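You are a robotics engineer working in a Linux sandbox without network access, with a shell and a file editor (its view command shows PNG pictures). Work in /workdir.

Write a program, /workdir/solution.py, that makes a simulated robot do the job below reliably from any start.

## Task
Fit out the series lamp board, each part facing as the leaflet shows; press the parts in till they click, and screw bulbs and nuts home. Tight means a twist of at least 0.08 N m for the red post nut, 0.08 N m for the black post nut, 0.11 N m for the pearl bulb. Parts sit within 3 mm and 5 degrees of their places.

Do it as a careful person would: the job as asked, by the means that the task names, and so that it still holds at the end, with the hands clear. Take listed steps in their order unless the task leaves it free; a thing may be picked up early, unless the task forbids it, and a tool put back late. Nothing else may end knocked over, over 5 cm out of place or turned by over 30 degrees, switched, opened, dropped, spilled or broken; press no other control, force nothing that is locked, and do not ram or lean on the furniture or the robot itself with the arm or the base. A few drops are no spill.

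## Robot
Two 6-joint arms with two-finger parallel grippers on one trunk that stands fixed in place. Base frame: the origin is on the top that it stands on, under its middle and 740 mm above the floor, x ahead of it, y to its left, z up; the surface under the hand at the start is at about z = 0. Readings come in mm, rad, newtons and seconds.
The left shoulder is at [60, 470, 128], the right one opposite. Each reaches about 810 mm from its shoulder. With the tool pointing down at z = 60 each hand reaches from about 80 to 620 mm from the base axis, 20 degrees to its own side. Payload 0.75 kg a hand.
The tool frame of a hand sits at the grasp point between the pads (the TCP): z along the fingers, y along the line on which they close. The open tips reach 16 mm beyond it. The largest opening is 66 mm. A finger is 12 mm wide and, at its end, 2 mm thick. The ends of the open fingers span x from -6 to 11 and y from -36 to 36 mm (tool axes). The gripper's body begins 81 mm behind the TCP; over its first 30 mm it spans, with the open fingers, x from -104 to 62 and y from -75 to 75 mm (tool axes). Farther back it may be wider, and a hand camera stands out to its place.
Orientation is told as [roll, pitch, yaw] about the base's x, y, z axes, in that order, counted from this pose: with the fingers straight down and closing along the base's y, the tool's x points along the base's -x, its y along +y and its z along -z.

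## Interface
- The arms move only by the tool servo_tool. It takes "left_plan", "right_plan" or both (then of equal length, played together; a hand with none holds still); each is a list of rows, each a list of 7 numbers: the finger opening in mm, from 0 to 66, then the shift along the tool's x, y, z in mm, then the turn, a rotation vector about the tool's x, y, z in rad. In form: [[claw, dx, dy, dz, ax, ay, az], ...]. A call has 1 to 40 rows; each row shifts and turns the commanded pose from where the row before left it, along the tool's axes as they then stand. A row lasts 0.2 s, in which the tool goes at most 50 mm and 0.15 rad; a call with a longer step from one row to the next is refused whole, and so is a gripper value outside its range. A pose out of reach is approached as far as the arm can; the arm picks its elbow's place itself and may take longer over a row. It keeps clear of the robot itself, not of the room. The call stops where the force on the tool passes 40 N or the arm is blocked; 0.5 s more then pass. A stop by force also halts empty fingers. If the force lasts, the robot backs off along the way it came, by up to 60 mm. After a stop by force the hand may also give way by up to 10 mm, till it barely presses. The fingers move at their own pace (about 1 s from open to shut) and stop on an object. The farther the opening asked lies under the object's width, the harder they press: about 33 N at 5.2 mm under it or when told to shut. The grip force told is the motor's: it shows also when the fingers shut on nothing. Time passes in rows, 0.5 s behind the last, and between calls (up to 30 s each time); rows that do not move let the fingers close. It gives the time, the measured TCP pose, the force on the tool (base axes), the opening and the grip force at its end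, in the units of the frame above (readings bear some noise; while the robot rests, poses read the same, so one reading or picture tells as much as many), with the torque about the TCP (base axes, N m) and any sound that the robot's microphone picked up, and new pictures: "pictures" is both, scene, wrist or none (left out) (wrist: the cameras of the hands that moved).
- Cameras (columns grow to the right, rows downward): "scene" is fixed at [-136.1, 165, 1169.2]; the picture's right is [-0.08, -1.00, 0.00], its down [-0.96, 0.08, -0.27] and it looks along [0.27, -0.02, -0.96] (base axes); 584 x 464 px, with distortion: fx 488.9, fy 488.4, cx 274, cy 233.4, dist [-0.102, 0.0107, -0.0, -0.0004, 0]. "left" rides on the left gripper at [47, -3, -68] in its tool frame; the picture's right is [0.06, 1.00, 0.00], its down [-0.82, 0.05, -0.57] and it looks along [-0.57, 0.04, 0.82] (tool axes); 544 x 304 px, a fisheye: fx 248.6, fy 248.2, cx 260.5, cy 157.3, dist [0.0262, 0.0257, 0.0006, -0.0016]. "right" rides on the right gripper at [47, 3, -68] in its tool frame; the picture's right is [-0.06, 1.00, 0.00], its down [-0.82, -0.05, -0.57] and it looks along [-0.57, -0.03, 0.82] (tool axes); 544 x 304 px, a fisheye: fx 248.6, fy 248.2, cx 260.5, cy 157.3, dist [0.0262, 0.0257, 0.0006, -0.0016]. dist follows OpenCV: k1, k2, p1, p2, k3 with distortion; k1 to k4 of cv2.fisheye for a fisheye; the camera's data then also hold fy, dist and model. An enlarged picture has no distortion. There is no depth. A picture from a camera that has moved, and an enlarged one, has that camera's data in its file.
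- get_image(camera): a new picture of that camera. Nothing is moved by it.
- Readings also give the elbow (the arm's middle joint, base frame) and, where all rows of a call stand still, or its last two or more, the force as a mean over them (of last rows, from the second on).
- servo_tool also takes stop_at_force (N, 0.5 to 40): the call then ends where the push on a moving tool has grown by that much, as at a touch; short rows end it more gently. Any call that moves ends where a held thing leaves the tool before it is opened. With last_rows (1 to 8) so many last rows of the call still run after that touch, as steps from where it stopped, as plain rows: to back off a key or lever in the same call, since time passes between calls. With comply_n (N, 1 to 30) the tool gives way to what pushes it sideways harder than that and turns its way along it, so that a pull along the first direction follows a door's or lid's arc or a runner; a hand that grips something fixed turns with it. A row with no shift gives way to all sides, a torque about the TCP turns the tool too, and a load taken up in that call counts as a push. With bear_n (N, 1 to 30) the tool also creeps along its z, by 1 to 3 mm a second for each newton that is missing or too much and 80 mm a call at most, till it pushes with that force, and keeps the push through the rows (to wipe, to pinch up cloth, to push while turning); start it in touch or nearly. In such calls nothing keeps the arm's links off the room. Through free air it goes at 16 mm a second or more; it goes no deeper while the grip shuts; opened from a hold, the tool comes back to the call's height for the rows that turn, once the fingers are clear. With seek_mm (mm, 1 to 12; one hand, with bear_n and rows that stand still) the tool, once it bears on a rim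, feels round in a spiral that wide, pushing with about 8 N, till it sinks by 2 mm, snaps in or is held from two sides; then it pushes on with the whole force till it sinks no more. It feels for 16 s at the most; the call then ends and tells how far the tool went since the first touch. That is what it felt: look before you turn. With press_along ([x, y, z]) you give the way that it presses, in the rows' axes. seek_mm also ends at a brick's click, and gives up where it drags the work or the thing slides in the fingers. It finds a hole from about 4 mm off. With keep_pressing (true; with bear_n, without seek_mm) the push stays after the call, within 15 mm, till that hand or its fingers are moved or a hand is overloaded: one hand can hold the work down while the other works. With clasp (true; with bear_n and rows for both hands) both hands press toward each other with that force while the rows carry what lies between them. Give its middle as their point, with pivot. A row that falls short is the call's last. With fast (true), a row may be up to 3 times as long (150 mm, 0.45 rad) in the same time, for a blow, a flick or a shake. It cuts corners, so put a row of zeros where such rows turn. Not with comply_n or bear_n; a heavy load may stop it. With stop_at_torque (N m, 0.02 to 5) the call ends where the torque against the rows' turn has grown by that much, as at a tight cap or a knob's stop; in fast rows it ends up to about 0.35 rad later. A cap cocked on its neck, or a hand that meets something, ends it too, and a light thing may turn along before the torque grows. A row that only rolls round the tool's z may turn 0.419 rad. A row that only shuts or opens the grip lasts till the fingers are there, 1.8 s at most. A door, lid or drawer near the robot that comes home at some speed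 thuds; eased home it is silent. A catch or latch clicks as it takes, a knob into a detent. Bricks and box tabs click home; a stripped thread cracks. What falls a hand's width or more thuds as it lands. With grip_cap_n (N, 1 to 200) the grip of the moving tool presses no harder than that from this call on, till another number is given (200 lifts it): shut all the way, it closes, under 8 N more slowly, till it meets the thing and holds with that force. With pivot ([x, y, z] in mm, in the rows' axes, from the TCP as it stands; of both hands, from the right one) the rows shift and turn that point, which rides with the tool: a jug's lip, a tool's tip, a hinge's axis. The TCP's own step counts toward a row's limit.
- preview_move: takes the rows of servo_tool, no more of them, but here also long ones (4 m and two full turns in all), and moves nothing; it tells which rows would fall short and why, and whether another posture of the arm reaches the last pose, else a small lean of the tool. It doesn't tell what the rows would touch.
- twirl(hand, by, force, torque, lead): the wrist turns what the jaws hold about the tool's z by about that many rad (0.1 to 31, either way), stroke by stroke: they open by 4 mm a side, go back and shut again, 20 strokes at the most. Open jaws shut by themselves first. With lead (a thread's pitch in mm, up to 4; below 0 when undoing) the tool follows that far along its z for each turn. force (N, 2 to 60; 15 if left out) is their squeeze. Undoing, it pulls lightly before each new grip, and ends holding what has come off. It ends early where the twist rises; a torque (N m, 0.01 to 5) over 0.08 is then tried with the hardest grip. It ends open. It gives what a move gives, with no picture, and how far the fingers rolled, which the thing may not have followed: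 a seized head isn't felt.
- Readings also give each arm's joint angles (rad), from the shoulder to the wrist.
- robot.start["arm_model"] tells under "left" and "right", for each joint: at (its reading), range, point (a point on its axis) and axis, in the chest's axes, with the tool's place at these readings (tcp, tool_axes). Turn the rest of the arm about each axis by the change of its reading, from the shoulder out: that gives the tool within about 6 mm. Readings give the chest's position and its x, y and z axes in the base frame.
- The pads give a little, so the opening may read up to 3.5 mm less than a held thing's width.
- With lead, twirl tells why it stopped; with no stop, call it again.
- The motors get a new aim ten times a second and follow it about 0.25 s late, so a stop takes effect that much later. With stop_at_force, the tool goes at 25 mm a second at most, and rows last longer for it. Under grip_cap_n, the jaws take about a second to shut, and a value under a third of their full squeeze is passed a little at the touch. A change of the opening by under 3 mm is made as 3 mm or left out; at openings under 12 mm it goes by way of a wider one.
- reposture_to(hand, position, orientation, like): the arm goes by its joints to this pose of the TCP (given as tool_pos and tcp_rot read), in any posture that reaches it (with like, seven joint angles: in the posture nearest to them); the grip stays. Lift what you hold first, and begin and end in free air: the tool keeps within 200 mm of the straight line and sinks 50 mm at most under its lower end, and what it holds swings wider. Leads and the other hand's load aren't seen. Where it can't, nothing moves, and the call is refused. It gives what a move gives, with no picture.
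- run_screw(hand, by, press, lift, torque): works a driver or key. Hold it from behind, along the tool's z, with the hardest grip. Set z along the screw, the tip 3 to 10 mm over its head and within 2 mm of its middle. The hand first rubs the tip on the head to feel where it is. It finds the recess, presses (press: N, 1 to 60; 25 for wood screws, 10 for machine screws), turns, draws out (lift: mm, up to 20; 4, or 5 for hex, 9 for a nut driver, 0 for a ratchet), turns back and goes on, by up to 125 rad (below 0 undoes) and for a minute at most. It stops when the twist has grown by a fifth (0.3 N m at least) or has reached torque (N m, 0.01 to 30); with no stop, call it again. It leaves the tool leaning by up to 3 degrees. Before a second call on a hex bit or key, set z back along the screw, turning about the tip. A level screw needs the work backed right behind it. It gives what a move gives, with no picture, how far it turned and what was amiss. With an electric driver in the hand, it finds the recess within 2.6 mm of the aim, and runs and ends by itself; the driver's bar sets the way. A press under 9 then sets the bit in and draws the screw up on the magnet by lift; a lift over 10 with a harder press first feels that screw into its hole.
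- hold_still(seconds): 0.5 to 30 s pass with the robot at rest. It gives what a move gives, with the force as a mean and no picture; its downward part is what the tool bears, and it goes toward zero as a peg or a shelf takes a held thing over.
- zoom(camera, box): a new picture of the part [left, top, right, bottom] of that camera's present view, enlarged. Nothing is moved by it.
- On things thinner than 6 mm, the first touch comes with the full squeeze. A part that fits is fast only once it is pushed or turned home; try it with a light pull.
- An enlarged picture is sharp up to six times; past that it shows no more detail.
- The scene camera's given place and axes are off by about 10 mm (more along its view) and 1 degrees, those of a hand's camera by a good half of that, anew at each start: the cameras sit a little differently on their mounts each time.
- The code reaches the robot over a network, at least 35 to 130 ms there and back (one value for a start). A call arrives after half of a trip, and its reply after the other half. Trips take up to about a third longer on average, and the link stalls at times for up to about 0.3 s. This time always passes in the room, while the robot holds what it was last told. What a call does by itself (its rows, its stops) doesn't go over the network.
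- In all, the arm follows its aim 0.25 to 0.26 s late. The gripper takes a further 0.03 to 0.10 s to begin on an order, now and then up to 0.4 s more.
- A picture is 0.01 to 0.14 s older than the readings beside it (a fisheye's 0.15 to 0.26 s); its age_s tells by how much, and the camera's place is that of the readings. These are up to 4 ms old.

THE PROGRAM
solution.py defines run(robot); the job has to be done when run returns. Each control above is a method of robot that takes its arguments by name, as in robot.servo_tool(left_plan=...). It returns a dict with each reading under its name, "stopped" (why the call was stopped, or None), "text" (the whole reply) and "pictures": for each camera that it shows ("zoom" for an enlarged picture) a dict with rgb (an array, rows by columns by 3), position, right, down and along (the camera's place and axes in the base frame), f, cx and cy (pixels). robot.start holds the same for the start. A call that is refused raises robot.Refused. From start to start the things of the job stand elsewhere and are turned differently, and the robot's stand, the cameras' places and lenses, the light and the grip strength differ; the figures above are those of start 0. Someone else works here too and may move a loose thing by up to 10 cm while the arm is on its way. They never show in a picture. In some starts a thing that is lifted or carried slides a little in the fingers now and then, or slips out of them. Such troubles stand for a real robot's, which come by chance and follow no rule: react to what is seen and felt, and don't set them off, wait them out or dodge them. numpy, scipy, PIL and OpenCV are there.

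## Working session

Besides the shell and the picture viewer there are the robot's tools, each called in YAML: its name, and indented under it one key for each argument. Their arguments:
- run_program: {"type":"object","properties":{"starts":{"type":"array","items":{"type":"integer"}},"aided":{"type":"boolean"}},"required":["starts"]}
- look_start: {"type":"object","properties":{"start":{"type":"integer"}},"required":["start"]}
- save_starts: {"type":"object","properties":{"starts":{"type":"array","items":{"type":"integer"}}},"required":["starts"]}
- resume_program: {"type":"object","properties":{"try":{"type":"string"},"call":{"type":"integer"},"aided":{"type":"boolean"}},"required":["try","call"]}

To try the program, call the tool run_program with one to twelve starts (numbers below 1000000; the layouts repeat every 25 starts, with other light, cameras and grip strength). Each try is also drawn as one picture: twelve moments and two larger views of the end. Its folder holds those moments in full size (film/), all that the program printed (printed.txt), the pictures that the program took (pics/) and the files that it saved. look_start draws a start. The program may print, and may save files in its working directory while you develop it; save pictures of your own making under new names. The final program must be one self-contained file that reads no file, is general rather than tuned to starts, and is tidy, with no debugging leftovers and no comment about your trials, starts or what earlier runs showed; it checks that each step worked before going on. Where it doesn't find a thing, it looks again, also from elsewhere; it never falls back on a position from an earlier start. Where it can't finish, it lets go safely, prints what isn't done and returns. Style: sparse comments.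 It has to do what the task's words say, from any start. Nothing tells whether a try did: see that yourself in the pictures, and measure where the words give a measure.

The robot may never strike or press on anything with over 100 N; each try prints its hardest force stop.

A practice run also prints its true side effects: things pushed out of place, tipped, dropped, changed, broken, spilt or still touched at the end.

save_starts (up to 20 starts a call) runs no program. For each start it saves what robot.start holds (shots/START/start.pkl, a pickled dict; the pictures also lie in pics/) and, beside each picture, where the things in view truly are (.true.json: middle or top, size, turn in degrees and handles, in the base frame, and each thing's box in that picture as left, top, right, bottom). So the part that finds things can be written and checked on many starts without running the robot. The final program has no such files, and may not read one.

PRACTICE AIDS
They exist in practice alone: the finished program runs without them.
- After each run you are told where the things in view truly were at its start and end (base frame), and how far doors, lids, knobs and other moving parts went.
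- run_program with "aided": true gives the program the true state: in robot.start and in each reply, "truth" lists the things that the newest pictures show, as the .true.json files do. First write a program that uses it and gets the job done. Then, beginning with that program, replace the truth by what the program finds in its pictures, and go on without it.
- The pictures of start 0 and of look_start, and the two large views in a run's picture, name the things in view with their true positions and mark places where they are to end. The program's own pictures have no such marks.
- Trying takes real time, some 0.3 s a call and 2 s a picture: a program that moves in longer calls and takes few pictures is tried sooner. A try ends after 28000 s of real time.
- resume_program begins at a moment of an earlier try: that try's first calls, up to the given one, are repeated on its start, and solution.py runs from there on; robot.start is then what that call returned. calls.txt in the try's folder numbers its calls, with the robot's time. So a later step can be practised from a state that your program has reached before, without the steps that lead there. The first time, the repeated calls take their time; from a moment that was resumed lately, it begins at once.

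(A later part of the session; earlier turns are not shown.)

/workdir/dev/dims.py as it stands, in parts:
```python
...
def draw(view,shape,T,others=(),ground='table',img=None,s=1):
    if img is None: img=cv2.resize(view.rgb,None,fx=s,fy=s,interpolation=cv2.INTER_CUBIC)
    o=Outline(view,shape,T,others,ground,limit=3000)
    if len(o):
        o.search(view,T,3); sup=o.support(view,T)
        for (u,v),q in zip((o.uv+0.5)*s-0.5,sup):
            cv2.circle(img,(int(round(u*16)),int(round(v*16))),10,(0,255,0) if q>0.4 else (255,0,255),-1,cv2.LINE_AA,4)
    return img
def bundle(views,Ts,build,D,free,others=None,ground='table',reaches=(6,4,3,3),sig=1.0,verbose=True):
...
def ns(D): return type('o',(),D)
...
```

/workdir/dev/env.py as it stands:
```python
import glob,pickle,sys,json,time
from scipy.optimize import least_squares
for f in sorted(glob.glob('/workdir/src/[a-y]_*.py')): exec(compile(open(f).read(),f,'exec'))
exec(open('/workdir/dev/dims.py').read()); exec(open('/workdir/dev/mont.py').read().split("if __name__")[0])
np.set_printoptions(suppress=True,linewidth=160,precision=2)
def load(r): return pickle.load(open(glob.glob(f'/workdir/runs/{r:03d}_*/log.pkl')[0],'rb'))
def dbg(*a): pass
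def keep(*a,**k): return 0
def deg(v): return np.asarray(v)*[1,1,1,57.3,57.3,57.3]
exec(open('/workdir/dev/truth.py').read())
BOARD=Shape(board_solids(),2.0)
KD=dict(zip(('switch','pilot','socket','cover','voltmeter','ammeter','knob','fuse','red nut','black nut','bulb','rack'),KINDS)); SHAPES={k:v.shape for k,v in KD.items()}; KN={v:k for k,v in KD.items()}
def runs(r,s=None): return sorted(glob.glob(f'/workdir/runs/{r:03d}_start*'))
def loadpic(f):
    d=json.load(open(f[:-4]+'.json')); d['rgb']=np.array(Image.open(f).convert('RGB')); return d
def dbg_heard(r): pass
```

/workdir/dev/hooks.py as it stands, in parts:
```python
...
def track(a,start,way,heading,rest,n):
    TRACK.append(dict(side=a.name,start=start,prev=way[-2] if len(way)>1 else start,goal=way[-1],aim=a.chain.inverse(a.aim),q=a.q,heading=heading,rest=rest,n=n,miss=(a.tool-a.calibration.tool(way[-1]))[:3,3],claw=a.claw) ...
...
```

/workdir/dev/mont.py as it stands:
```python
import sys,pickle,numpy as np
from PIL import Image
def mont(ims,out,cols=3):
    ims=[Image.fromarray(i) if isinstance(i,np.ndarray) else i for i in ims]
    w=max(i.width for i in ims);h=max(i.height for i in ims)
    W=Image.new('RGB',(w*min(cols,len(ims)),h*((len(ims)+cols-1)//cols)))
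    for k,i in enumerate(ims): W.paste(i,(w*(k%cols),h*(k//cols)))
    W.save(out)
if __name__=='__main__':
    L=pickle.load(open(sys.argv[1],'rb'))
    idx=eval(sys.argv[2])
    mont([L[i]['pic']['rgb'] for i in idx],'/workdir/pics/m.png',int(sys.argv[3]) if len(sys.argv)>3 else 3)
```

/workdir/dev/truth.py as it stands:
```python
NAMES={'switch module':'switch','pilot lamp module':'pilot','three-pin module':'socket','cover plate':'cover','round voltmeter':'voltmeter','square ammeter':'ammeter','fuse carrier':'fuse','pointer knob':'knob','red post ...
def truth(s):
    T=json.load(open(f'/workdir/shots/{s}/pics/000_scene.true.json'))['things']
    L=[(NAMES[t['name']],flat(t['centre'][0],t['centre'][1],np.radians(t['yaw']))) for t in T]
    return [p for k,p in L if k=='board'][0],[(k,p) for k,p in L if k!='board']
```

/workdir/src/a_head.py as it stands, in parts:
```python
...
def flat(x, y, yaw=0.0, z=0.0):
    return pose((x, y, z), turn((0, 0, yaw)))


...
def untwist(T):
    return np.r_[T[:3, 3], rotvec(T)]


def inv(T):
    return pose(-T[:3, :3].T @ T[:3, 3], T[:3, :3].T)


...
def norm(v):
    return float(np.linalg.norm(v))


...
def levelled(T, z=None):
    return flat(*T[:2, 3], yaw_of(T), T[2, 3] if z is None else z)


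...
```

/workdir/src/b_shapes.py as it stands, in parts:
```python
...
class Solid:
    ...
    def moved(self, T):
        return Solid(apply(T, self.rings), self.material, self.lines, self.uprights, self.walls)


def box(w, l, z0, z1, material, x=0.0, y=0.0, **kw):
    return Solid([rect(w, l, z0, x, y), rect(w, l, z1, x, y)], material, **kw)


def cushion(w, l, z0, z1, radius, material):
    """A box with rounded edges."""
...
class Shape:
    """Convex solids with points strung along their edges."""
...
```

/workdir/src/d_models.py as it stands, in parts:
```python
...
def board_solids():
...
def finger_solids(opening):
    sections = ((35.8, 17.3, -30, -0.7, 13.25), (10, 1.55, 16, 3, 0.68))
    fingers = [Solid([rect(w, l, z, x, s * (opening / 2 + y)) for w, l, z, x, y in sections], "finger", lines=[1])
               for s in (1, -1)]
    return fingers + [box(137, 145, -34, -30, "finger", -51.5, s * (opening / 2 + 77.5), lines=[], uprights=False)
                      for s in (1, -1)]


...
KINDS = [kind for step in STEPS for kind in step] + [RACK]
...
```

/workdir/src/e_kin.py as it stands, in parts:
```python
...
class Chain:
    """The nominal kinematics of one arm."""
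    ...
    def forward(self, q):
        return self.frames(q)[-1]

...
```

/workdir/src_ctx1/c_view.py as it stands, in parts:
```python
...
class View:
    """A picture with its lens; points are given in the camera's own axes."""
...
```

View /workdir/runs/020_start1/film.png

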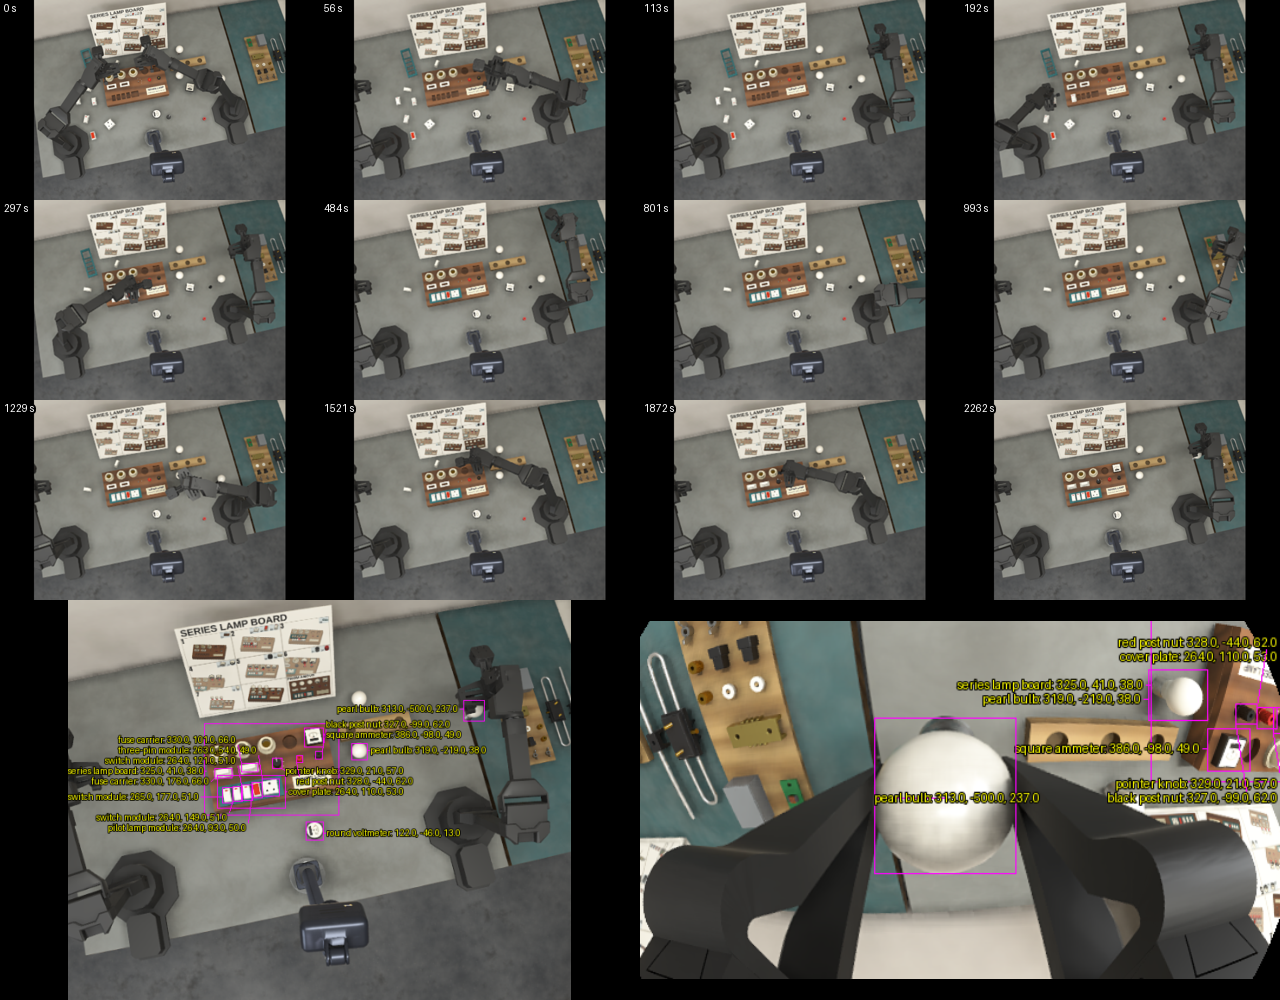

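```bash
cd /workdir && sed -n '1,177p' runs/020*/dbg.txt | grep -v HEARD | cut -c1-190
```

```text
fingers 0.86 [ 4.78  2.38 -5.91 -0.28  0.22  0.46]
fingers 0.84 [-3.09 -0.59  3.06  0.31  0.14 -0.21]
board by scene 0.82
finer 0.79 [ 0.32  0.24 -0.48  1.    0.22 -0.  ]
leaflet 1.00 [535.  25.   0.]
    first 0.72 [ 7.55 -9.01 -3.59 -0.09  1.37 -2.31]
    board 2 0.77 1170 [-1.85 -0.5  -0.97 -0.14 -0.14  0.27]
    board 3 0.73 1392 [-1.43  1.21  0.72 -0.21  0.    0.11]
    board 4 0.74 1182 [ 0.28 -0.88  0.07  0.65 -0.03 -0.06]
    board 5 0.66 1432 [ 0.92  0.32  0.26 -0.26 -0.   -0.1 ]
    first 0.73 [ 19.61 -14.91  -2.93  -2.21  -0.07  -2.39]
    board 7 0.80 1081 [ 2.29  1.57 -0.18 -0.95 -0.04  0.08]
    board 8 0.76 1241 [ 0.08 -2.24  1.09 -0.19  0.21 -0.04]
    board 9 0.76 963 [-1.73 -1.29 -0.05 -0.37 -0.51 -0.09]
    board 10 0.70 1421 [-0.62  0.81 -1.72  0.06  0.06  0.04]
== survey call 27 clock 77.30
    seen scene ammeter 0.87 [ 250.39 -254.49    0.  ] -111.50
    seen scene bulb 0.85 [ 257.87 -440.77    0.  ] 165.55
    seen scene black nut 0.82 [ 230.78 -377.9     0.  ] 140.49
    seen scene red nut 0.78 [  54.06 -295.93    0.  ] 122.32
    seen scene bulb 0.96 [132.48 -28.65   0.  ] 168.33
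    seen scene knob 0.79 [106.83 -96.69   0.  ] -142.06
    seen scene three-pin module 0.79 [132.6  244.06   0.  ] -60.06
    seen scene pilot lamp module 0.80 [ 87.07 347.35   0.  ] 94.41
    seen scene switch module 0.82 [188.47 371.72   0.  ] -111.47
    seen scene switch module 0.82 [281.18 310.28   0.  ] 89.68
    seen scene fuse carrier 0.55 [ 87.58 644.97   0.  ] 97.28
    seen scene bulb 0.81 [ 325.97 -205.47    0.  ] 167.35
    seen scene bulb 0.81 [ 481.63 -241.36    0.  ] 124.34
    seen scene rack 0.70 [ 400.79 -276.19    0.  ] 90.09
    seen scene cover plate 0.78 [524.86 306.05   0.  ] 7.68
    seen scene fuse carrier 0.76 [360.5  337.44   0.  ] 67.93
    seen scene fuse carrier 0.77 [481.12 140.41   0.  ] 147.36
    seen scene switch module 0.47 [554.93 226.02   0.  ] -85.00
    seen scene switch module 0.82 [304.37 402.15   0.  ] -88.81
  lacking ['voltmeter'] 67
  lacking ['voltmeter'] 40
  lacking ['voltmeter'] 22
  lacking ['voltmeter'] 12
  lacking ['voltmeter'] 6
  lacking ['voltmeter'] 3
      HALT clock: 135.8 | left hand out of reach, approached as far as the arm can: row 17 (row 17: joint 5 at its end (1 is at the shoulder); short by 9.0 mm and 0.052 rad)
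  lacking ['voltmeter'] 2
  lacking ['voltmeter'] 1
  lacking ['voltmeter'] 0
== switch module (-135, -62) call 57 clock 151.10
  route left final 2.41 lean 0 w 22 d 4.00 at [304.37 402.15] -88.81
    part 27 0.74 0.74 [0.05 1.12 0.62 0.11 0.26 0.02]
    near 29 0.66 [ 0.27  0.43 -0.62 -0.13  0.12 -0.02]
      settled 0 [0.46 0.23 0.39]
    grip 20.80 22 32.40
    held 30 0.67 in tool [-0.12  0.29 -0.57  0.   -0.22  0.47] H [ 1.3   0.3  29.54]
    board 31 0.75 694 [ 0.02  0.25 -0.09 -0.02  0.06 -0.06]
      settled 4 [ 0.12 -0.13 -0.6 ]
    offered [-0.13 -0.12 51.6  -0.15  0.25  0.03]
      bear 8 [-1.5, 0.0, 9.5] clock: 179.2
      at [-0.14  0.6  43.85  0.45 -0.8   0.04]
      bear 24 [-4.7, 6.7, 23.9] clock: 181.5 | heard: snap
      at [ 0.46  1.18 37.28  1.   -1.28  0.04]
    let go [-0.1 -0.2  0.2]
    after 32 0.71 [ 0.46  0.75  1.5  -0.03 -0.05  0.23]
== switch module (-107, -62) call 78 clock 185.50
  route left final 7.01 lean 0 w 40 d 4.00 at [281.18 310.28] 89.68
    part 33 0.74 0.74 [ 0.13 -0.73  0.71 -0.23 -0.1  -0.23]
    near 35 0.73 [ 0.12  0.14 -0.06 -0.15 -0.    0.01]
      settled 1 [-0.45  0.59  0.58]
    grip 38.80 40 33.10
    held 36 0.58 in tool [0.92 0.39 0.47 0.28 0.98 0.02] H [ 2.86  0.24 30.36]
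    board 37 0.73 886 [ 0.22 -0.09  0.03  0.21  0.11 -0.05]
      settled 0 [-0.39 -0.19  0.63]
    offered [-0.19  0.38 50.37 -0.31  0.23 -0.06]
      bear 8 [1.8, 0.3, 11.8] clock: 206.8
      at [-0.11  0.98 42.29  0.13 -0.19 -0.06]
      bear 24 [-1.7, 2.3, 27.2] clock: 209.1 | heard: snap
      at [ 0.88  1.64 36.92  0.46 -0.67 -0.06]
    let go [1.81 0.61 0.11]
    after 38 0.66 [ 0.72  0.56  0.69 -0.09 -0.48  0.03]
== switch module (-79, -62) call 95 clock 213.30
      preview every row is in reach
  route left final 34.27 lean 0.40 w 40 d 4.00 at [188.47 371.72] -111.47
    part 39 0.69 0.69 [ 0.02  1.62  0.57  0.24 -0.25 -0.04]
    near 41 0.61 [ 0.23 -0.2   0.15  0.03  0.18  0.02]
      settled 3 [ 0.26 -0.01 -0.17]
    grip 38.80 40 32.20
    held 42 0.60 in tool [-0.08  0.57  0.53  0.2   0.21 -0.05] H [-5.8   0.47 31.27]
    board 43 0.71 936 [-0.19 -0.08  0.43  0.2   0.18 -0.07]
      settled 1 [0.2  0.31 0.72]
    offered [ 0.31 -0.21 50.28 -0.06  0.06 -0.16]
      bear 8 [3.1, -4.6, 10.5] clock: 238.5
      at [ 0.32  0.98 42.35  0.54 -0.55 -0.15]
      bear 24 [0.1, -0.1, 27.2] clock: 240.7 | heard: snap
      at [ 1.2   1.4  36.82  0.98 -1.31 -0.23]
    let go [0. 0. 0.]
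    after 44 0.67 [ 0.48  0.17  1.04  0.   -0.   -0.23]
== pilot lamp module (-51, -62) call 116 clock 244.90
      preview every row is in reach
  route left final 13.44 lean 0.20 w 40 d 4.00 at [ 87.07 347.35] 94.41
    part 45 0.76 0.76 [-0.77 -1.32  0.16 -0.3   0.22  0.15]
    near 47 0.65 [-0.36  0.03 -0.02 -0.19  0.01 -0.07]
      settled 1 [-0.32 -0.36  0.66]
    grip 38.80 40 33.50
    held 48 0.55 in tool [-0.23  0.29 -0.22 -0.09  0.69 -0.08] H [-1.95  0.34 30.11]
    board 49 0.69 1012 [ 0.18 -0.03  0.42  0.17  0.17  0.03]
      settled 0 [0.17 0.36 0.01]
    offered [-0.36  0.17 50.99  0.36 -0.12  0.17]
      bear 8 [0.9, -3.2, 11.4] clock: 269.6
      at [-0.04 -0.68 42.48  0.21  0.29  0.14]
      bear 24 [-0.1, -1.5, 26.8] clock: 271.9 | heard: snap
      at [-0.7  -1.13 36.69 -0.11  0.88 -0.05]
    let go [ 0.   0.1 -0. ]
    after 50 0.67 [-0.74 -0.02  0.75 -0.09  0.26  0.  ]
== three-pin module (-12, -62) call 134 clock 276.10
  route left final 1.76 lean 0 w 40 d 4.00 at [132.6  244.06] -60.06
    part 51 0.77 0.77 [ 0.92  1.09  0.79  0.24 -0.41  0.09]
    near 53 0.70 [ 0.18 -0.04 -0.    0.1  -0.09 -0.03]
      settled 0 [ 0.53 -0.61 -0.39]
    grip 38.80 40 32.80
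    held 54 0.71 in tool [-1.89  0.3   6.83  0.08  6.88  0.17] H [ 3.05  0.26 37.34]
    board 55 0.71 906 [ 0.37 -0.12  0.49  0.09  0.02  0.01]
      settled 5 [-0.77  0.22 -1.97]
    offered [ 0.21  0.78 52.97 -0.09  0.14 -0.13]
      bear 8 [-1.6, 1.5, 11.0] clock: 301.8
      at [ 4.38  1.72 47.77  0.27 -0.85  0.08]
      bear 16 [1.5, -2.2, 1.2] clock: 307.4 | the left tool went since the first touch: [-1.1, 3.3, -6.1] | stopped in row 8 (left hand): it sank and bears again, or is held from two sides; 
      at [ 1.21  0.94 41.61  0.65 -1.15  0.13]
      bear 24 [-5.0, 8.0, 26.4] clock: 309.7
      bear 30 [-6.1, 11.2, 35.7] clock: 311.9
      at [ 5.78  1.85 36.51  1.75 -3.55  0.25]
      at [ 5.78  1.85 36.51  1.75 -3.55  0.25]
  SETBACK it doesn't click
    held 56 0.45 in tool [  4.04   0.16  -5.03  -1.19 -10.12  -0.71] H [ 0.49  1.2  32.26]
    board 57 0.70 934 [ 0.76 -0.34  0.62 -0.04  0.08  0.01]
      settled 3 [0.05 0.36 0.16]
    offered [ 0.36 -0.05 50.84 -0.11  0.05 -0.17]
      bear 8 [1.1, -1.6, 9.0] clock: 323.8
      at [ 2.43  1.32 44.97  0.37 -0.55 -0.15]
      bear 16 [7.3, -13.1, 13.8] clock: 340.6 | the left tool went since the first touch: [0.6, -2.0, -1.9]
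      at [ 4.65  2.12 43.11  0.83 -1.33  1.89]
      bear 24 [5.5, -3.4, 27.9] clock: 342.9
      bear 30 [3.6, -1.3, 34.4] clock: 345.1
      at [ 3.37  2.22 41.46  1.36 -2.44  2.04]
      at [ 3.37  2.22 41.46  1.36 -2.44  2.04]
  SETBACK it doesn't click
    held 58 0.67 in tool [  4.71  -0.28  -2.39   0.95 -13.26   1.1 ] H [-2.22  0.33 29.13]
    board 59 0.72 933 [ 0.63  0.13  0.28  0.12  0.02 -0.  ]
      settled 1 [ 0.04  0.17 -0.27]
    offered [ 0.17 -0.04 51.27  0.14  0.17 -0.32]
      bear 8 [2.2, -5.5, 10.4] clock: 354.7
      at [ 2.12  1.11 48.63  0.38 -0.7  -0.57]
      bear 16 [2.9, -0.8, 0.1] clock: 363.5 | the left tool went since the first touch: [-0.4, 2.6, -10.5] | heard: snap | stopped in row 8 (left hand): it sank and bears again, or is held f
      at [ 0.18  1.32 38.09  1.21 -1.88 -0.14]
      at [ 0.18  1.32 38.09  1.21 -1.88 -0.14]
    let go [2.2  0.7  1.01]
    after 60 0.73 [-0.1   0.15  0.97  0.14 -0.08  0.01]
== cover plate (-68, -62) call 179 clock 367.60
  route left final 15.18 lean -0.20 w 58 d 3 at [524.86 306.05] 7.68
    part 61 0.70 0.70 [ 3.47  0.36 -0.32 -0.1   0.14 -0.  ]
    near 63 0.54 [ 0.13 -0.48  0.02 -0.08  0.16  0.03]
      settled 2 [-0.22 -0.19  0.85]
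    grip 57.10 58 32.60
    held 64 0.47 in tool [ 0.19  0.34  0.19 -0.04  0.09  0.24] H [ 3.55  0.36 18.62]
    board 65 0.64 819 [ 0.71 -0.41  0.8  -0.08  0.11 -0.03]
      settled 5 [-0.37  0.96 -0.77]
    offered [ 0.96  0.38 67.77  0.38 -0.11  0.1 ]
      bear 8 [-0.4, 1.9, 12.0] clock: 395.8
      at [ 4.98  3.69 60.82  1.55 -1.65  0.35]
      bear 16 [2.1, -2.0, 5.4] clock: 405.1 | the left tool went since the first touch: [-2.0, 5.5, -13.7] | heard: snap | stopped in row 8 (left hand): it sank and bears again, or is held f
      at [ 0.05  1.06 47.31 -0.18 -3.77 -0.17]
      at [ 0.05  1.06 47.31 -0.18 -3.77 -0.17]
    let go [ 0.3  -0.4  -0.09]
    after 66 0.36 [ 0.95  0.17 -0.41  0.11 -0.03 -0.08]
```

```bash
cd /workdir && sed -n '370,572p;636,662p' runs/020*/dbg.txt | grep -v HEARD | cut -c1-190
```

```text
== ammeter (138, 63) call 665 clock 1498.60
  route right final 1.88 lean 0 w 48 d 4.00 at [ 250.39 -254.49] -111.50
    part 322 0.75 0.75 [-1.59 -0.6  -1.27 -0.21 -0.41 -0.18]
    near 324 0.66 [-0.26  0.32  0.09  0.1  -0.23 -0.04]
      settled 3 [ 0.37 -0.33 -0.37]
    grip 46.90 48 33.20
    held 325 0.73 in tool [ 0.44  0.36 -0.13 -0.01 -0.05  0.15] H [ 2.48  0.37 31.25]
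    board 326 0.69 462 [-0.4   0.11  0.03 -0.33 -0.16  0.02]
      settled 2 [-0.32  0.03  0.08]
    offered [ 0.03  0.32 50.92 -0.08 -0.58  0.17]
      bear 8 [-0.8, -2.2, 8.9] clock: 1525.4
      at [-3.2   2.47 46.95  0.46  0.09  0.22]
      bear 16 [-5.7, -6.4, -5.5] clock: 1533.1 | the right tool went since the first touch: [-2.3, -3.4, -12.0] | heard: snap | stopped in row 8 (right hand): it sank and bears again, or is 
      at [-0.42  0.37 35.04  0.78  1.29  0.25]
      at [-0.42  0.37 35.04  0.78  1.29  0.25]
    let go [-0.19 -0.31 -1.81]
    after 327 0.77 [-1.08 -0.18 -0.97 -0.05 -0.25  0.05]
== knob (20, 4) call 686 clock 1536.50
  route right final 10.64 lean 0 w 26 d 4 at [106.83 -96.69] -142.06
    part 328 0.74 0.74 [-1.66 -0.62 -0.62  0.02 -0.27  0.69]
    near 330 0.65 [ 0.08  0.12  0.55  0.09 -0.23  0.16]
      settled 0 [ 0.42  0.25 -0.73]
    grip 24.80 26 33.10
    held 331 0.74 in tool [ 0.7   0.38 -1.21  0.08  0.22  0.09] H [ 2.48  0.36 19.01]
    board 332 0.68 543 [-1.37  0.29 -0.38 -0.18 -0.33 -0.03]
      settled 5 [1.37 0.34 2.91]
    offered [ 0.34 -1.36 58.08 -0.43 -0.69  0.34]
      bear 8 [6.5, 10.3, 9.9] clock: 1562.9
      at [-1.74 -0.42 57.75  0.08  0.11  0.36]
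      bear 16 [-2.3, -4.4, -1.9] clock: 1570.5 | the right tool went since the first touch: [0.5, -3.6, -10.4] | heard: snap | stopped in row 8 (right hand): it sank and bears again, or is h
      at [ 1.42  0.26 47.47  0.78  1.94  0.7 ]
      at [ 1.42  0.26 47.47  0.78  1.94  0.7 ]
    let go [ 0.2  0.1 -1.4]
    after 333 0.63 [ 0.34 -0.35  0.52  0.21  0.    0.47]
== fuse carrier (-135, 4) call 707 clock 1573.80
  route left final 1.94 lean 0 w 36 d 4.00 at [360.5  337.44] 67.93
    part 334 0.77 0.77 [ 0.26 -0.36  0.8   1.3  -0.7   0.3 ]
    near 336 0.67 [-0.06 -0.14 -0.27  1.35  0.02 -0.21]
      settled 1 [ 0.41 -0.1   0.9 ]
    grip 34.80 36 33.00
    held 337 0.62 in tool [-2.22  0.59  0.89  1.56  6.02  1.15] H [ 2.68 -0.23 33.15]
    board 338 0.69 832 [ 0.46  0.13  0.24 -0.17 -0.12 -0.06]
      settled 2 [-0.22  0.02  0.24]
    offered [-0.02 -0.22 62.76 -0.04 -0.16  0.42]
      bear 8 [-0.4, -0.6, 13.9] clock: 1601.9
      at [-2.8  -2.61 60.36 -1.04  1.   -0.21]
      bear 16 [9.6, -8.9, 7.4] clock: 1618.8 | the left tool went since the first touch: [3.2, 4.2, -0.9]
      at [ 0.66 -6.62 59.9  -2.5   2.12 -0.63]
      at [ 0.66 -6.62 59.9  -2.5   2.12 -0.63]
  SETBACK it doesn't go in
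    held 339 0.53 in tool [-0.59  1.2  -0.43  2.5   4.27  1.06] H [ 4.57 -0.4  32.38]
    board 340 0.73 813 [ 0.35  0.69  0.06 -0.1  -0.12 -0.05]
      settled 0 [ 0.12 -0.08 -0.26]
    offered [ 0.07  0.12 63.26  0.41  0.04 -0.19]
      bear 8 [-1.1, 1.5, 7.6] clock: 1626.9
      at [ 0.01  0.54 60.78  0.07  0.11 -0.32]
      bear 16 [0.2, -1.1, 0.8] clock: 1644.5 | the left tool went since the first touch: [-2.3, 0.7, -2.1] | stopped in row 8 (left hand): it sank and bears again, or is held from two sides;
      at [-0.19  2.11 58.76 -1.27  1.21 -0.91]
      at [-0.19  2.11 58.76 -1.27  1.21 -0.91]
  SETBACK it doesn't go in
    held 341 0.54 in tool [-0.37 -0.45  0.12 -1.01  0.85 -0.35] H [ 4.68 -0.31 32.44]
    board 342 0.74 716 [ 0.23  0.99  0.19 -0.08 -0.12  0.02]
      settled 3 [0.28 0.12 0.67]
    offered [-0.12  0.27 62.33  0.1  -0.1  -0.09]
      bear 8 [-0.7, -0.5, 12.0] clock: 1655.7
      at [-3.6  -2.35 60.82 -1.02  0.89 -0.27]
      bear 16 [-3.0, 1.0, 5.4] clock: 1672.7 | the left tool went since the first touch: [-1.3, 2.7, -0.7]
      at [-1.82 -1.48 60.09 -1.69  2.19  0.78]
      at [-1.82 -1.48 60.09 -1.69  2.19  0.78]
  SETBACK it doesn't go in
    held 343 0.58 in tool [-0.28 -0.26 -0.48 -1.73  2.13 -0.76] H [ 5.61  0.34 31.75]
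      bear 3 [-0.4, -0.8, 4.5] clock: 1682.5
    down [340.46 299.25   0.81] 0.26
    let go [ 0.1  0.  -0. ]
  route left final 1.94 lean 0 w 36 d 4.00 at [340.46 299.25] 60.32
    part 344 0.76 0.76 [-1.62 -2.23  0.7   1.35 -0.83  2.43]
    near 346 0.68 [-0.25 -0.01 -0.13  1.35 -0.   -0.35]
      settled 0 [-0.24 -0.52  0.6 ]
    grip 34.80 36 32.90
    held 347 0.57 in tool [-2.1   0.53  0.52  0.79  6.49  0.63] H [ 3.6   0.12 32.97]
    board 348 0.72 843 [ 0.45  0.27 -0.01 -0.17 -0.12 -0.08]
      settled 2 [0.34 0.01 1.24]
    offered [-0.01  0.34 61.76  0.13  0.08  0.15]
      bear 8 [-0.1, -1.7, 12.1] clock: 1703.2
      at [-0.37  1.76 57.3  -0.54  0.62 -0.19]
      bear 16 [-3.3, 3.0, -2.4] clock: 1716.0 | the left tool went since the first touch: [0.1, 0.2, -1.9] | stopped in row 8 (left hand): it sank and bears again, or is held from two sides;
      at [-0.41  1.41 55.66 -0.98  1.37 -0.57]
      bear 24 [-6.2, 7.1, 25.2] clock: 1718.2
      bear 30 [-0.8, 1.4, 2.0] clock: 1719.8 | heard: snap | stops so far: 1, the hardest at 45 N | stopped in row 5 (left hand): the force on the tool passed its limit at 45 N (the readings
      at [-0.9  -0.67 50.68 -2.37  2.33 -0.7 ]
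    let go [-0.61 -1.8   0.92]
    after 349 0.40 [-2.69  0.84  2.8  -0.15  0.14 -0.04]
== fuse carrier (-60, 4) call 771 clock 1723.60
  route left final 1.89 lean 0 w 14 d 4.00 at [481.12 140.41] 147.36
    part 350 0.76 0.76 [-2.93 -0.71 -0.7   0.26  0.6   0.3 ]
    near 352 0.62 [ 0.49  0.38  1.64  0.6  -0.02  0.01]
      settled 2 [0.49 0.12 0.53]
    grip 12.90 14 32.90
    held 353 0.60 in tool [ 1.95  0.13  2.53 -1.27 -0.57  0.11] H [ 3.21  0.86 35.52]
    board 354 0.62 653 [ 0.69 -0.19  0.11  0.12  0.05 -0.03]
      settled 5 [ 0.32  0.32 -0.55]
    offered [-0.32  0.32 63.55 -0.07  0.18  0.03]
      bear 8 [-1.8, 3.6, 6.5] clock: 1749.7 | stops so far: 1, the hardest at 45 N
      at [-2.08 -2.52 60.85 -0.45  0.77  0.08]
      bear 16 [0.8, -0.1, 0.2] clock: 1763.7 | the left tool went since the first touch: [-0.3, 3.8, -7.9] | stops so far: 1, the hardest at 45 N | stopped in row 8 (left hand): it sank and 
      at [ 0.75 -1.95 52.73 -0.53  1.97  0.02]
      bear 24 [-4.5, 4.5, 28.4] clock: 1765.9 | heard: snap | stops so far: 1, the hardest at 45 N
      at [-1.31 -1.85 50.89 -1.51  3.5   0.04]
    let go [0. 0. 0.]
    after 355 0.48 [-0.52 -0.17  1.88  0.65 -0.06  0.48]
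== red nut (85, 4) call 795 clock 1769.90
      preview every row is in reach
  route right final 21.92 lean 0 w 16.60 d 5 at [  54.06 -295.93] 122.32
    part 356 0.54 0.54 [-0.09 -2.15  3.26  0.2  -0.94 -0.  ]
    near 358 0.45 [ 0.76 -0.03 -2.04 -0.01 -0.49  0.  ]
      settled 2 [ 0.19 -0.31 -0.45]
    grip 15.60 16.60 32.80
    held 359 0.49 in tool [ 1.94  0.4   0.19 -0.16 -0.74 -0.  ] H [ 2.02  0.46 21.65]
    board 360 0.75 327 [-0.39  0.6  -0.23 -0.37 -0.09  0.09]
      settled 0 [-0.21  0.24 -0.11]
    offered [-0.14 -0.28 68.11 -0.23  0.11 -0.23]
      bear 5 [-0.4, -0.3, 8.0] clock: 1802.4 | stops so far: 1, the hardest at 45 N
      at [ 4.26 -1.27 66.56 -0.5  -0.96 -0.18]
      bear 10 [1.6, 4.6, 3.6] clock: 1811.1 | the right tool went since the first touch: [-2.8, -4.4, -5.8] | stops so far: 1, the hardest at 45 N | stopped in row 8 (right hand): it sank an
      at [-0.42  0.09 60.57 -0.19 -1.9  -0.24]
      at [-0.37  0.21 60.57 -0.19 -1.9  -0.13]
      turned 2.97 left 34.72 [0.56 3.12 0.24] 14.80 clock: 1814.8 | stops so far: 1, the hardest at 45 N
      back [-0.19  0.11 -4.61]
      back [-1.56 -2.11 -3.44]
      back [1.3  2.14 5.77]
      turned 5.68 left 29.04 [-1.14 -2.43 -8.9 ] 14.70 clock: 1829.8 | stops so far: 1, the hardest at 45 N
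      back [ 0.51 -0.3  -3.94]
      back [-0.78 -1.61 -0.54]
      turned 5.68 left 23.36 [-1.16 -1.61  0.53] 14.80 clock: 1840.8 | stops so far: 1, the hardest at 45 N
      back [0.49 0.63 2.19]
      turned 5.68 left 17.68 [-0.31  0.72  1.97] 15.70 clock: 1852.8 | stops so far: 1, the hardest at 45 N
      back [0.18 0.62 1.78]
      turned 5.68 left 12.01 [-0.32  0.82  1.98] 15.80 clock: 1862.1 | stops so far: 1, the hardest at 45 N
      back [0.08 0.42 2.08]
      turned 5.69 left 6.32 [-0.11  0.22  2.28] 14.80 clock: 1871.8 | stops so far: 1, the hardest at 45 N
      back [0.18 0.02 2.08]
      turned 4.81 left 1.52 [0.18 0.33 1.83] 14.80 clock: 1880.8 | stops so far: 1, the hardest at 45 N
      turned 0.89 left 0.62 [-0.42  0.12  1.67] 14.80 clock: 1883.5 | stops so far: 1, the hardest at 45 N
      back [-0.23  0.21  1.27]
      turned 2.99 left -2.37 [-0.05  1.22  1.1 ] 15.50 clock: 1897.4 | stops so far: 1, the hardest at 45 N
      turned 0.69 left -3.05 [0.45 1.02 0.99] 14.70 clock: 1900.9 | stops so far: 1, the hardest at 45 N | stopped in row 9 (right hand): the torque grew by the amount asked; the commanded p
      snug [0.24]
    let go [-0.    0.1  -0.69]
    after 361 0.48 [-0.96  0.57  3.21 -0.56 -0.49 -0.  ]
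== black nut (140, 4) call 851 clock 1904.80
  route right final 3.94 lean 0 w 16.60 d 5 at [ 230.78 -377.9 ] 140.49
    part 362 0.66 0.66 [ 1.59 -0.94  3.06  0.19  0.62 -0.  ]
    near 364 0.51 [-0.03  0.06 -1.28 -0.05  0.5  -0.  ]
      settled 2 [ 0.33 -0.31  0.59]
    grip 15.00 16.60 33.10
    held 365 0.77 in tool [-0.47  0.59  1.06 -0.2  -0.68  0.  ] H [-1.16  0.66 21.46]
    board 366 0.69 217 [ 0.09  0.19  0.21 -0.3  -0.09  0.18]
      settled 5 [ 0.08 -1.12 -1.48]
    offered [-0.99 -0.51 69.49 -0.09 -0.02 -0.04]
      bear 5 [1.9, 2.7, 6.3] clock: 1936.1 | stops so far: 1, the hardest at 45 N
      at [-1.52 -0.37 66.16  0.08  0.66 -0.04]
      bear 10 [-1.5, -1.3, 0.5] clock: 1943.9 | the right tool went since the first touch: [-1.6, -3.2, -6.1] | stops so far: 1, the hardest at 45 N | stopped in row 8 (right hand): it sank 
      at [ 0.77 -0.39 60.11  0.09  2.4   0.25]
      at [ 0.81 -0.48 60.11  0.09  2.4   0.25]
      turned 2.66 left 35.03 [ 0.24 -2.43 -0.34] 14.70 clock: 1947.8 | stops so far: 1, the hardest at 45 N
      back [-0.09  0.8  -4.91]
      back [-1.27 -1.12 -0.51]
      turned 5.67 left 29.36 [ 1.25 -2.24  0.48] 14.60 clock: 1960.4 | stops so far: 1, the hardest at 45 N
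      back [0.41 0.19 0.61]
      turned 5.67 left 23.69 [ 0.24 -1.32  1.  ] 15.30 clock: 1970.1 | stops so far: 1, the hardest at 45 N
      back [ 1.01 -0.11  1.02]
      turned 5.68 left 18.01 [ 0.61 -0.11  0.9 ] 15.80 clock: 1979.7 | stops so far: 1, the hardest at 45 N
      back [-0.19 -0.02  1.19]
      turned 5.67 left 12.34 [ 0.52 -0.51  1.01] 15.20 clock: 1989.5 | stops so far: 1, the hardest at 45 N
      back [0.2  0.18 1.3 ]
      turned 5.67 left 6.67 [0.6  0.18 1.1 ] 14.70 clock: 1999.0 | stops so far: 1, the hardest at 45 N
      back [-0.2   0.07  1.38]
      turned 5.15 left 1.52 [ 0.81 -0.7   1.01] 14.80 clock: 2008.6 | stops so far: 1, the hardest at 45 N
      turned 0.56 left 0.96 [-0.09 -0.62  1.19] 14.80 clock: 2010.7 | stops so far: 1, the hardest at 45 N
      back [ 0.21 -0.72  1.4 ]
      turned 1.29 left -0.33 [-0.93  1.99  1.28] 14.70 clock: 2022.2 | stops so far: 1, the hardest at 45 N | stopped in row 16 (right hand): the torque grew by the amount asked; the command
      snug [0.13, 0.15, 0.11, 0.17, 0.18]
    let go [ 0.38  0.8  -0.1 ]
    after 367 0.40 [ 2.25  2.93  8.96  1.48 -0.22 -0.  ]
== bulb (-70, 63) call 910 clock 2031.90
      preview every row is in reach
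  route left final 0.20 lean 0 w 44 d 14 at [132.48 -28.65] 168.33
    part 368 0.68 0.68 [ -4.41   1.49 -28.1    0.31  -0.19   0.  ]
    near 370 0.43 [ 0.18 -0.07  2.32  0.07  0.06 -0.  ]
      settled 3 [ 0.87 -1.14  2.06]
    grip 49.00 44 32.40
  SETBACK the fingers didn't close on it squarely
      preview every row is in reach
  route left final 0.04 lean 0 w 44 d 14 at [136.49 -31.01] 168.33
    part 371 0.77 0.77 [  2.33  -2.   -29.18  -1.51  -0.79   0.01]
    near 373 0.38 [ 0.94 -1.43  2.14  0.07  0.02 -0.  ]
      settled 2 [ 0.51 -0.46  0.29]
    grip 49.00 44 33.00
  SETBACK the fingers didn't close on it squarely
  SETBACK the fingers didn't close on it squarely
      preview every row is in reach
  route left final 0.50 lean 0 w 44 d 14 at [130.57 -32.29] 168.34
    part 401 0.71 0.71 [  0.81   1.   -28.28  -0.21   0.16  -0.  ]
    near 403 0.41 [ 0.32  0.17  1.14  0.06  0.08 -0.  ]
      settled 2 [0.1  0.33 0.05]
    grip 49.00 44 32.60
  SETBACK the fingers didn't close on it squarely
      preview every row is in reach
  route left final 0.67 lean 0 w 44 d 14 at [129.58 -33.11] 168.34
    part 404 0.33 0.33 [  0.33  -2.57 -18.54   0.2    0.44  -0.  ]
    seen left voltmeter 0.80 [129.3  -33.78   0.  ] 179.48
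  SETBACK it isn't where it was
  route right [160.  60.] 0.27 lean 0 w 44 d 14 at [ 257.87 -440.77] 165.55
    part 406 0.83 0.83 [ 1.98 -0.93  0.8   0.27 -0.05 -0.  ]
    near 408 0.75 [-0.51 -0.74  0.07 -0.19  0.42  0.  ]
      settled 3 [-0.62  0.42 -1.28]
    grip 41.00 44 33.00
    held 409 0.30 in tool [ 0.79  0.39  0.58  0.36 -3.8   0.  ] H [-2.32  0.04 56.27]
  SETBACK it has slid in the fingers
  SETBACK this grasp doesn't suit its place any more
  SETBACK this grasp doesn't suit its place any more
== bulb (0, 63) call 1046 clock 2231.00
  SETBACK this grasp doesn't suit its place any more
    held 410 0.24 in tool [ 0.77  0.39  0.55  0.2  -3.7   0.  ] H [-2.24  0.2  56.25]
  SETBACK it has slid in the fingers
    held 411 0.28 in tool [ 0.62  0.18  0.63 -3.31 -1.87  0.  ] H [-0.61  3.4  56.31]
```

```bash
cd /workdir && cat > dev/held.py <<'EOF'
exec(open('/workdir/dev/env.py').read())
NK={k.name:k for k in KINDS}
def setup_held(e):
    v=View(e['pic']); k=NK[e['kind']]; S=board_solids()
    for n,p in e['fitted']: S+=[s.moved(flat(*p,0,NK[n].seat)) for s in NK[n].shape.solids]
    o=[(Shape(S,2.0),inv(e['cam'])@e['board']),(Shape(finger_solids(e['op']),0.7),inv(e['mount']))]
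    return v,k,o
if __name__=='__main__' and len(sys.argv)>2:
    L=load(int(sys.argv[1])); ims=[]
    for i in eval(sys.argv[2]):
        e=L[i]; v,k,o=setup_held(e)
        ims.append(cv2.resize(draw(v,k.shape,e['T'],o,s=1),(500,500)))
    mont(ims,'pics/m.png',4)
EOF
python3 dev/held.py 20 "(54,56,337,347,353,409,64,36)"
```

```text
(no output)
```

View /workdir/pics/m.png

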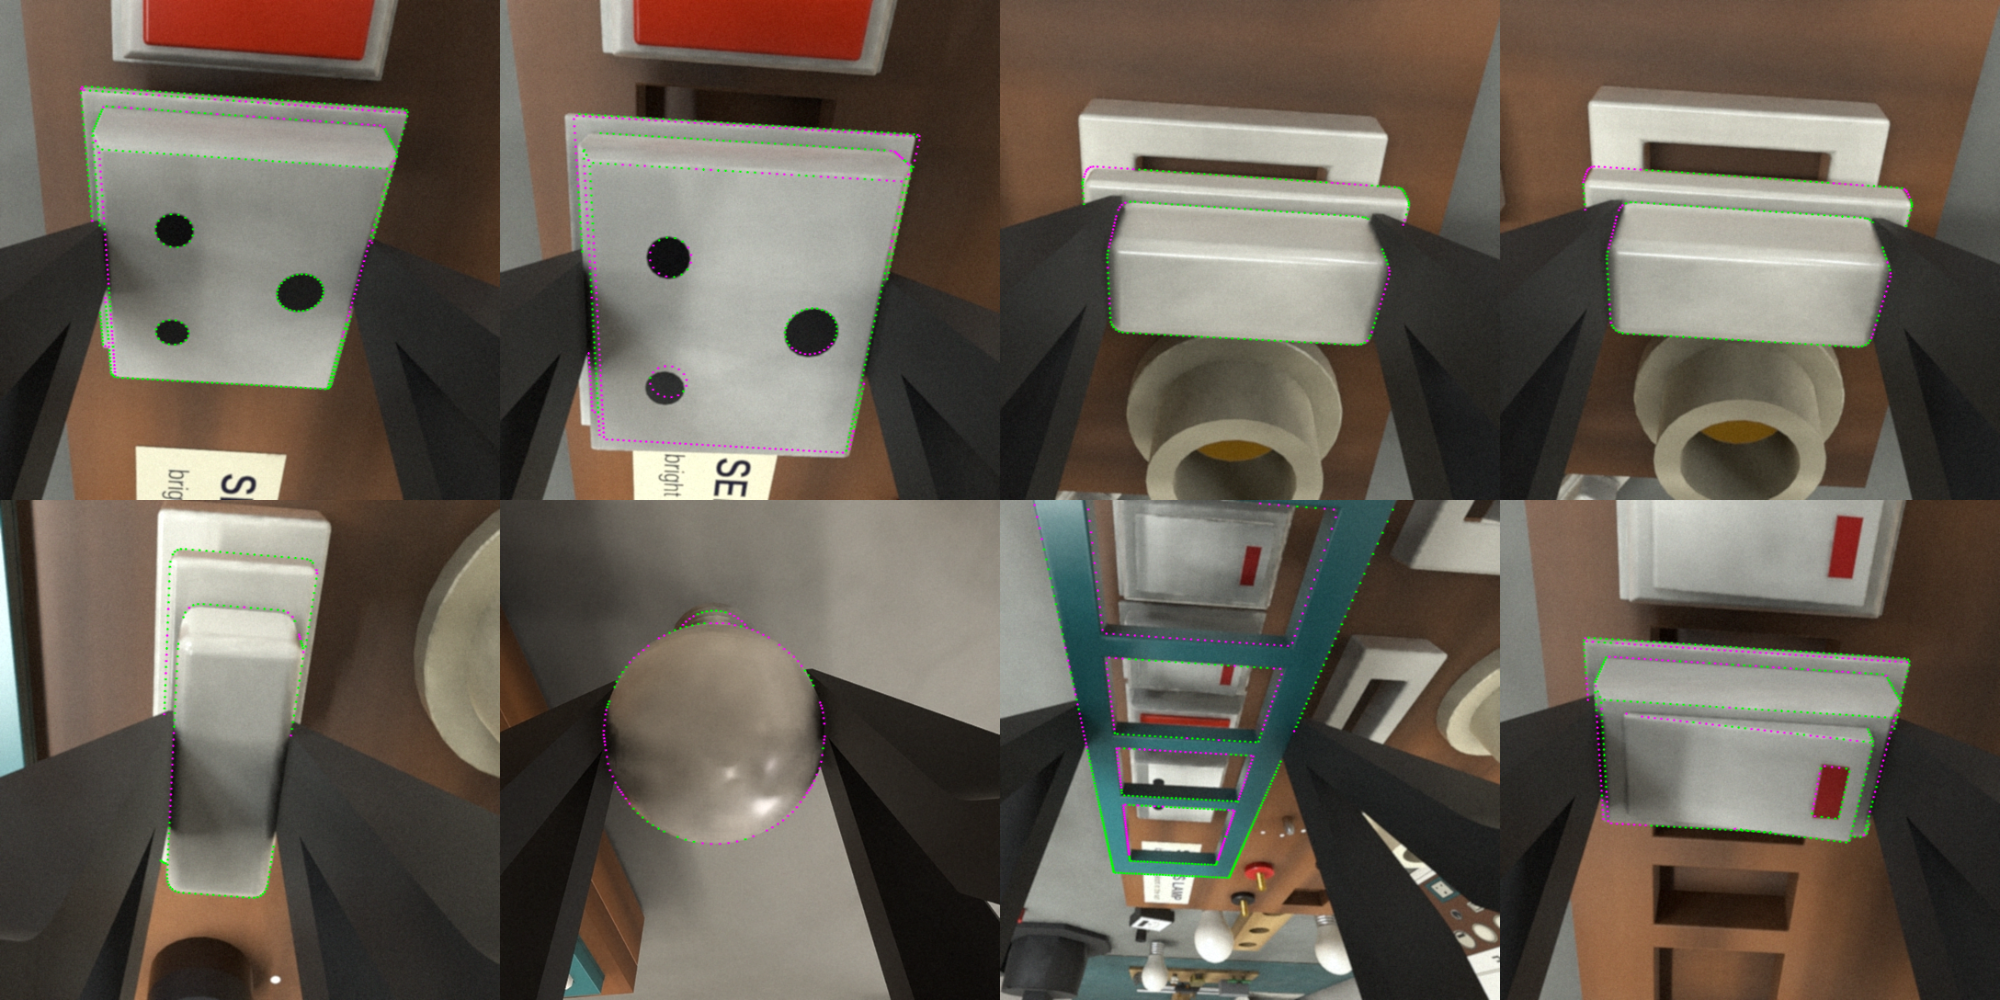

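```bash
cd /workdir && cat > /tmp/t.py <<'EOF'
exec(open('/workdir/dev/env.py').read())
L=load(14); M=load(20)
def m(D):
    g=ns(D); return Shape([box(34,12,0,10,'brass',lines=[],uprights=False),cushion(g.fw,g.fl,g.z1,g.z2,g.r1,'white'),cushion(g.bw,g.bl,g.zb,g.z3,g.r2,'white')],0.6)
D=dict(fw=46,fl=18,z1=10,z2=15,zb=15,r1=1.3,bw=36,bl=13.9,z3=29,r2=2.0)
V=[];Ts=[];O=[];R=[]; E=[L[i] for i in (33,35,39,41)]+[M[i] for i in (334,336,344,346,350,352)]
for e in E:
    v=View(e['pic']); o=[(Shape(finger_solids(e['op']),0.7),inv(e['mount']))]
    V.append(v);Ts.append(e['T']);O.append(o)
D2,T2=bundle(V,Ts,m,D,['fl','z1','zb','r1','bw','bl','z3','r2'],O,reaches=(5,4,3,3),sig=1)
for T,e in zip(T2,E): P=e['cam']@T; print(deg(untwist(inv(levelled(P,0))@P)))
mont([draw(v,m(D2),T,o) for v,T,o in zip(V,T2,O)][3::2],'pics/m.png',4)
T=pickle.load(open(glob.glob('/workdir/runs/020_*/track.pkl')[0],'rb'))+pickle.load(open(glob.glob('/workdir/runs/014_*/track.pkl')[0],'rb'))
rows=[]
for t in T:
    c=Chain(t['side']); d=(c.forward(t['goal'])-c.forward(t['start']))[:3,3]
    rows.append((d[2],norm(d[:2]),norm(t['miss'][:2]),t['miss'][2],t['rest']))
rows=np.array(rows)
for lo,hi in ((-30,-12),(-12,-3),(-3,-1),(-1,1),(1,3),(3,12)):
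    r=rows[(rows[:,0]>lo)&(rows[:,0]<=hi)&(rows[:,1]<6)]; print(lo,hi,len(r),'lat',np.percentile(r[:,2],(50,80,95)),'z',np.percentile(r[:,3],(5,50,95)))
EOF
python3 /tmp/t.py
```

```text
fl=18.05 z1=8.48 zb=14.72 r1=1.31 bw=36.00 bl=14.03 z3=28.77 r2=2.07
rms [0.38 0.32 0.32 0.25 0.28 0.23 0.3  0.29 0.44 0.41]
[ 0.    0.   -0.14 -0.81 -0.14 -0.  ]
[ 0.    0.    0.28 -0.81  0.02  0.  ]
[ 0.    0.    0.21 -0.15 -0.21 -0.  ]
[ 0.    0.    0.44 -0.05  0.04  0.  ]
[ 0.    0.    0.73  0.23 -0.86  0.  ]
[ 0.    0.    0.5   0.29 -0.07  0.  ]
[ 0.    0.    0.54  0.27 -0.91  0.  ]
[ 0.    0.    0.53  0.4  -0.1   0.  ]
[ 0.    0.    0.29  3.49  5.38 -0.16]
[ 0.    0.    1.29  1.24  0.91 -0.01]
-30 -12 48 lat [0.81 1.18 1.89] z [-1.49 -0.38  0.69]
-12 -3 25 lat [0.96 2.16 2.74] z [-1.9   0.33  4.92]
-3 -1 7 lat [0.36 1.03 1.3 ] z [-2.02 -0.16  1.16]
-1 1 58 lat [0.81 1.23 1.7 ] z [-2.49 -0.7   2.43]
1 3 53 lat [0.78 1.15 1.44] z [-2.55 -0.83  1.17]
3 12 5 lat [1.19 1.53 1.98] z [-3.07 -1.43  3.7 ]
```

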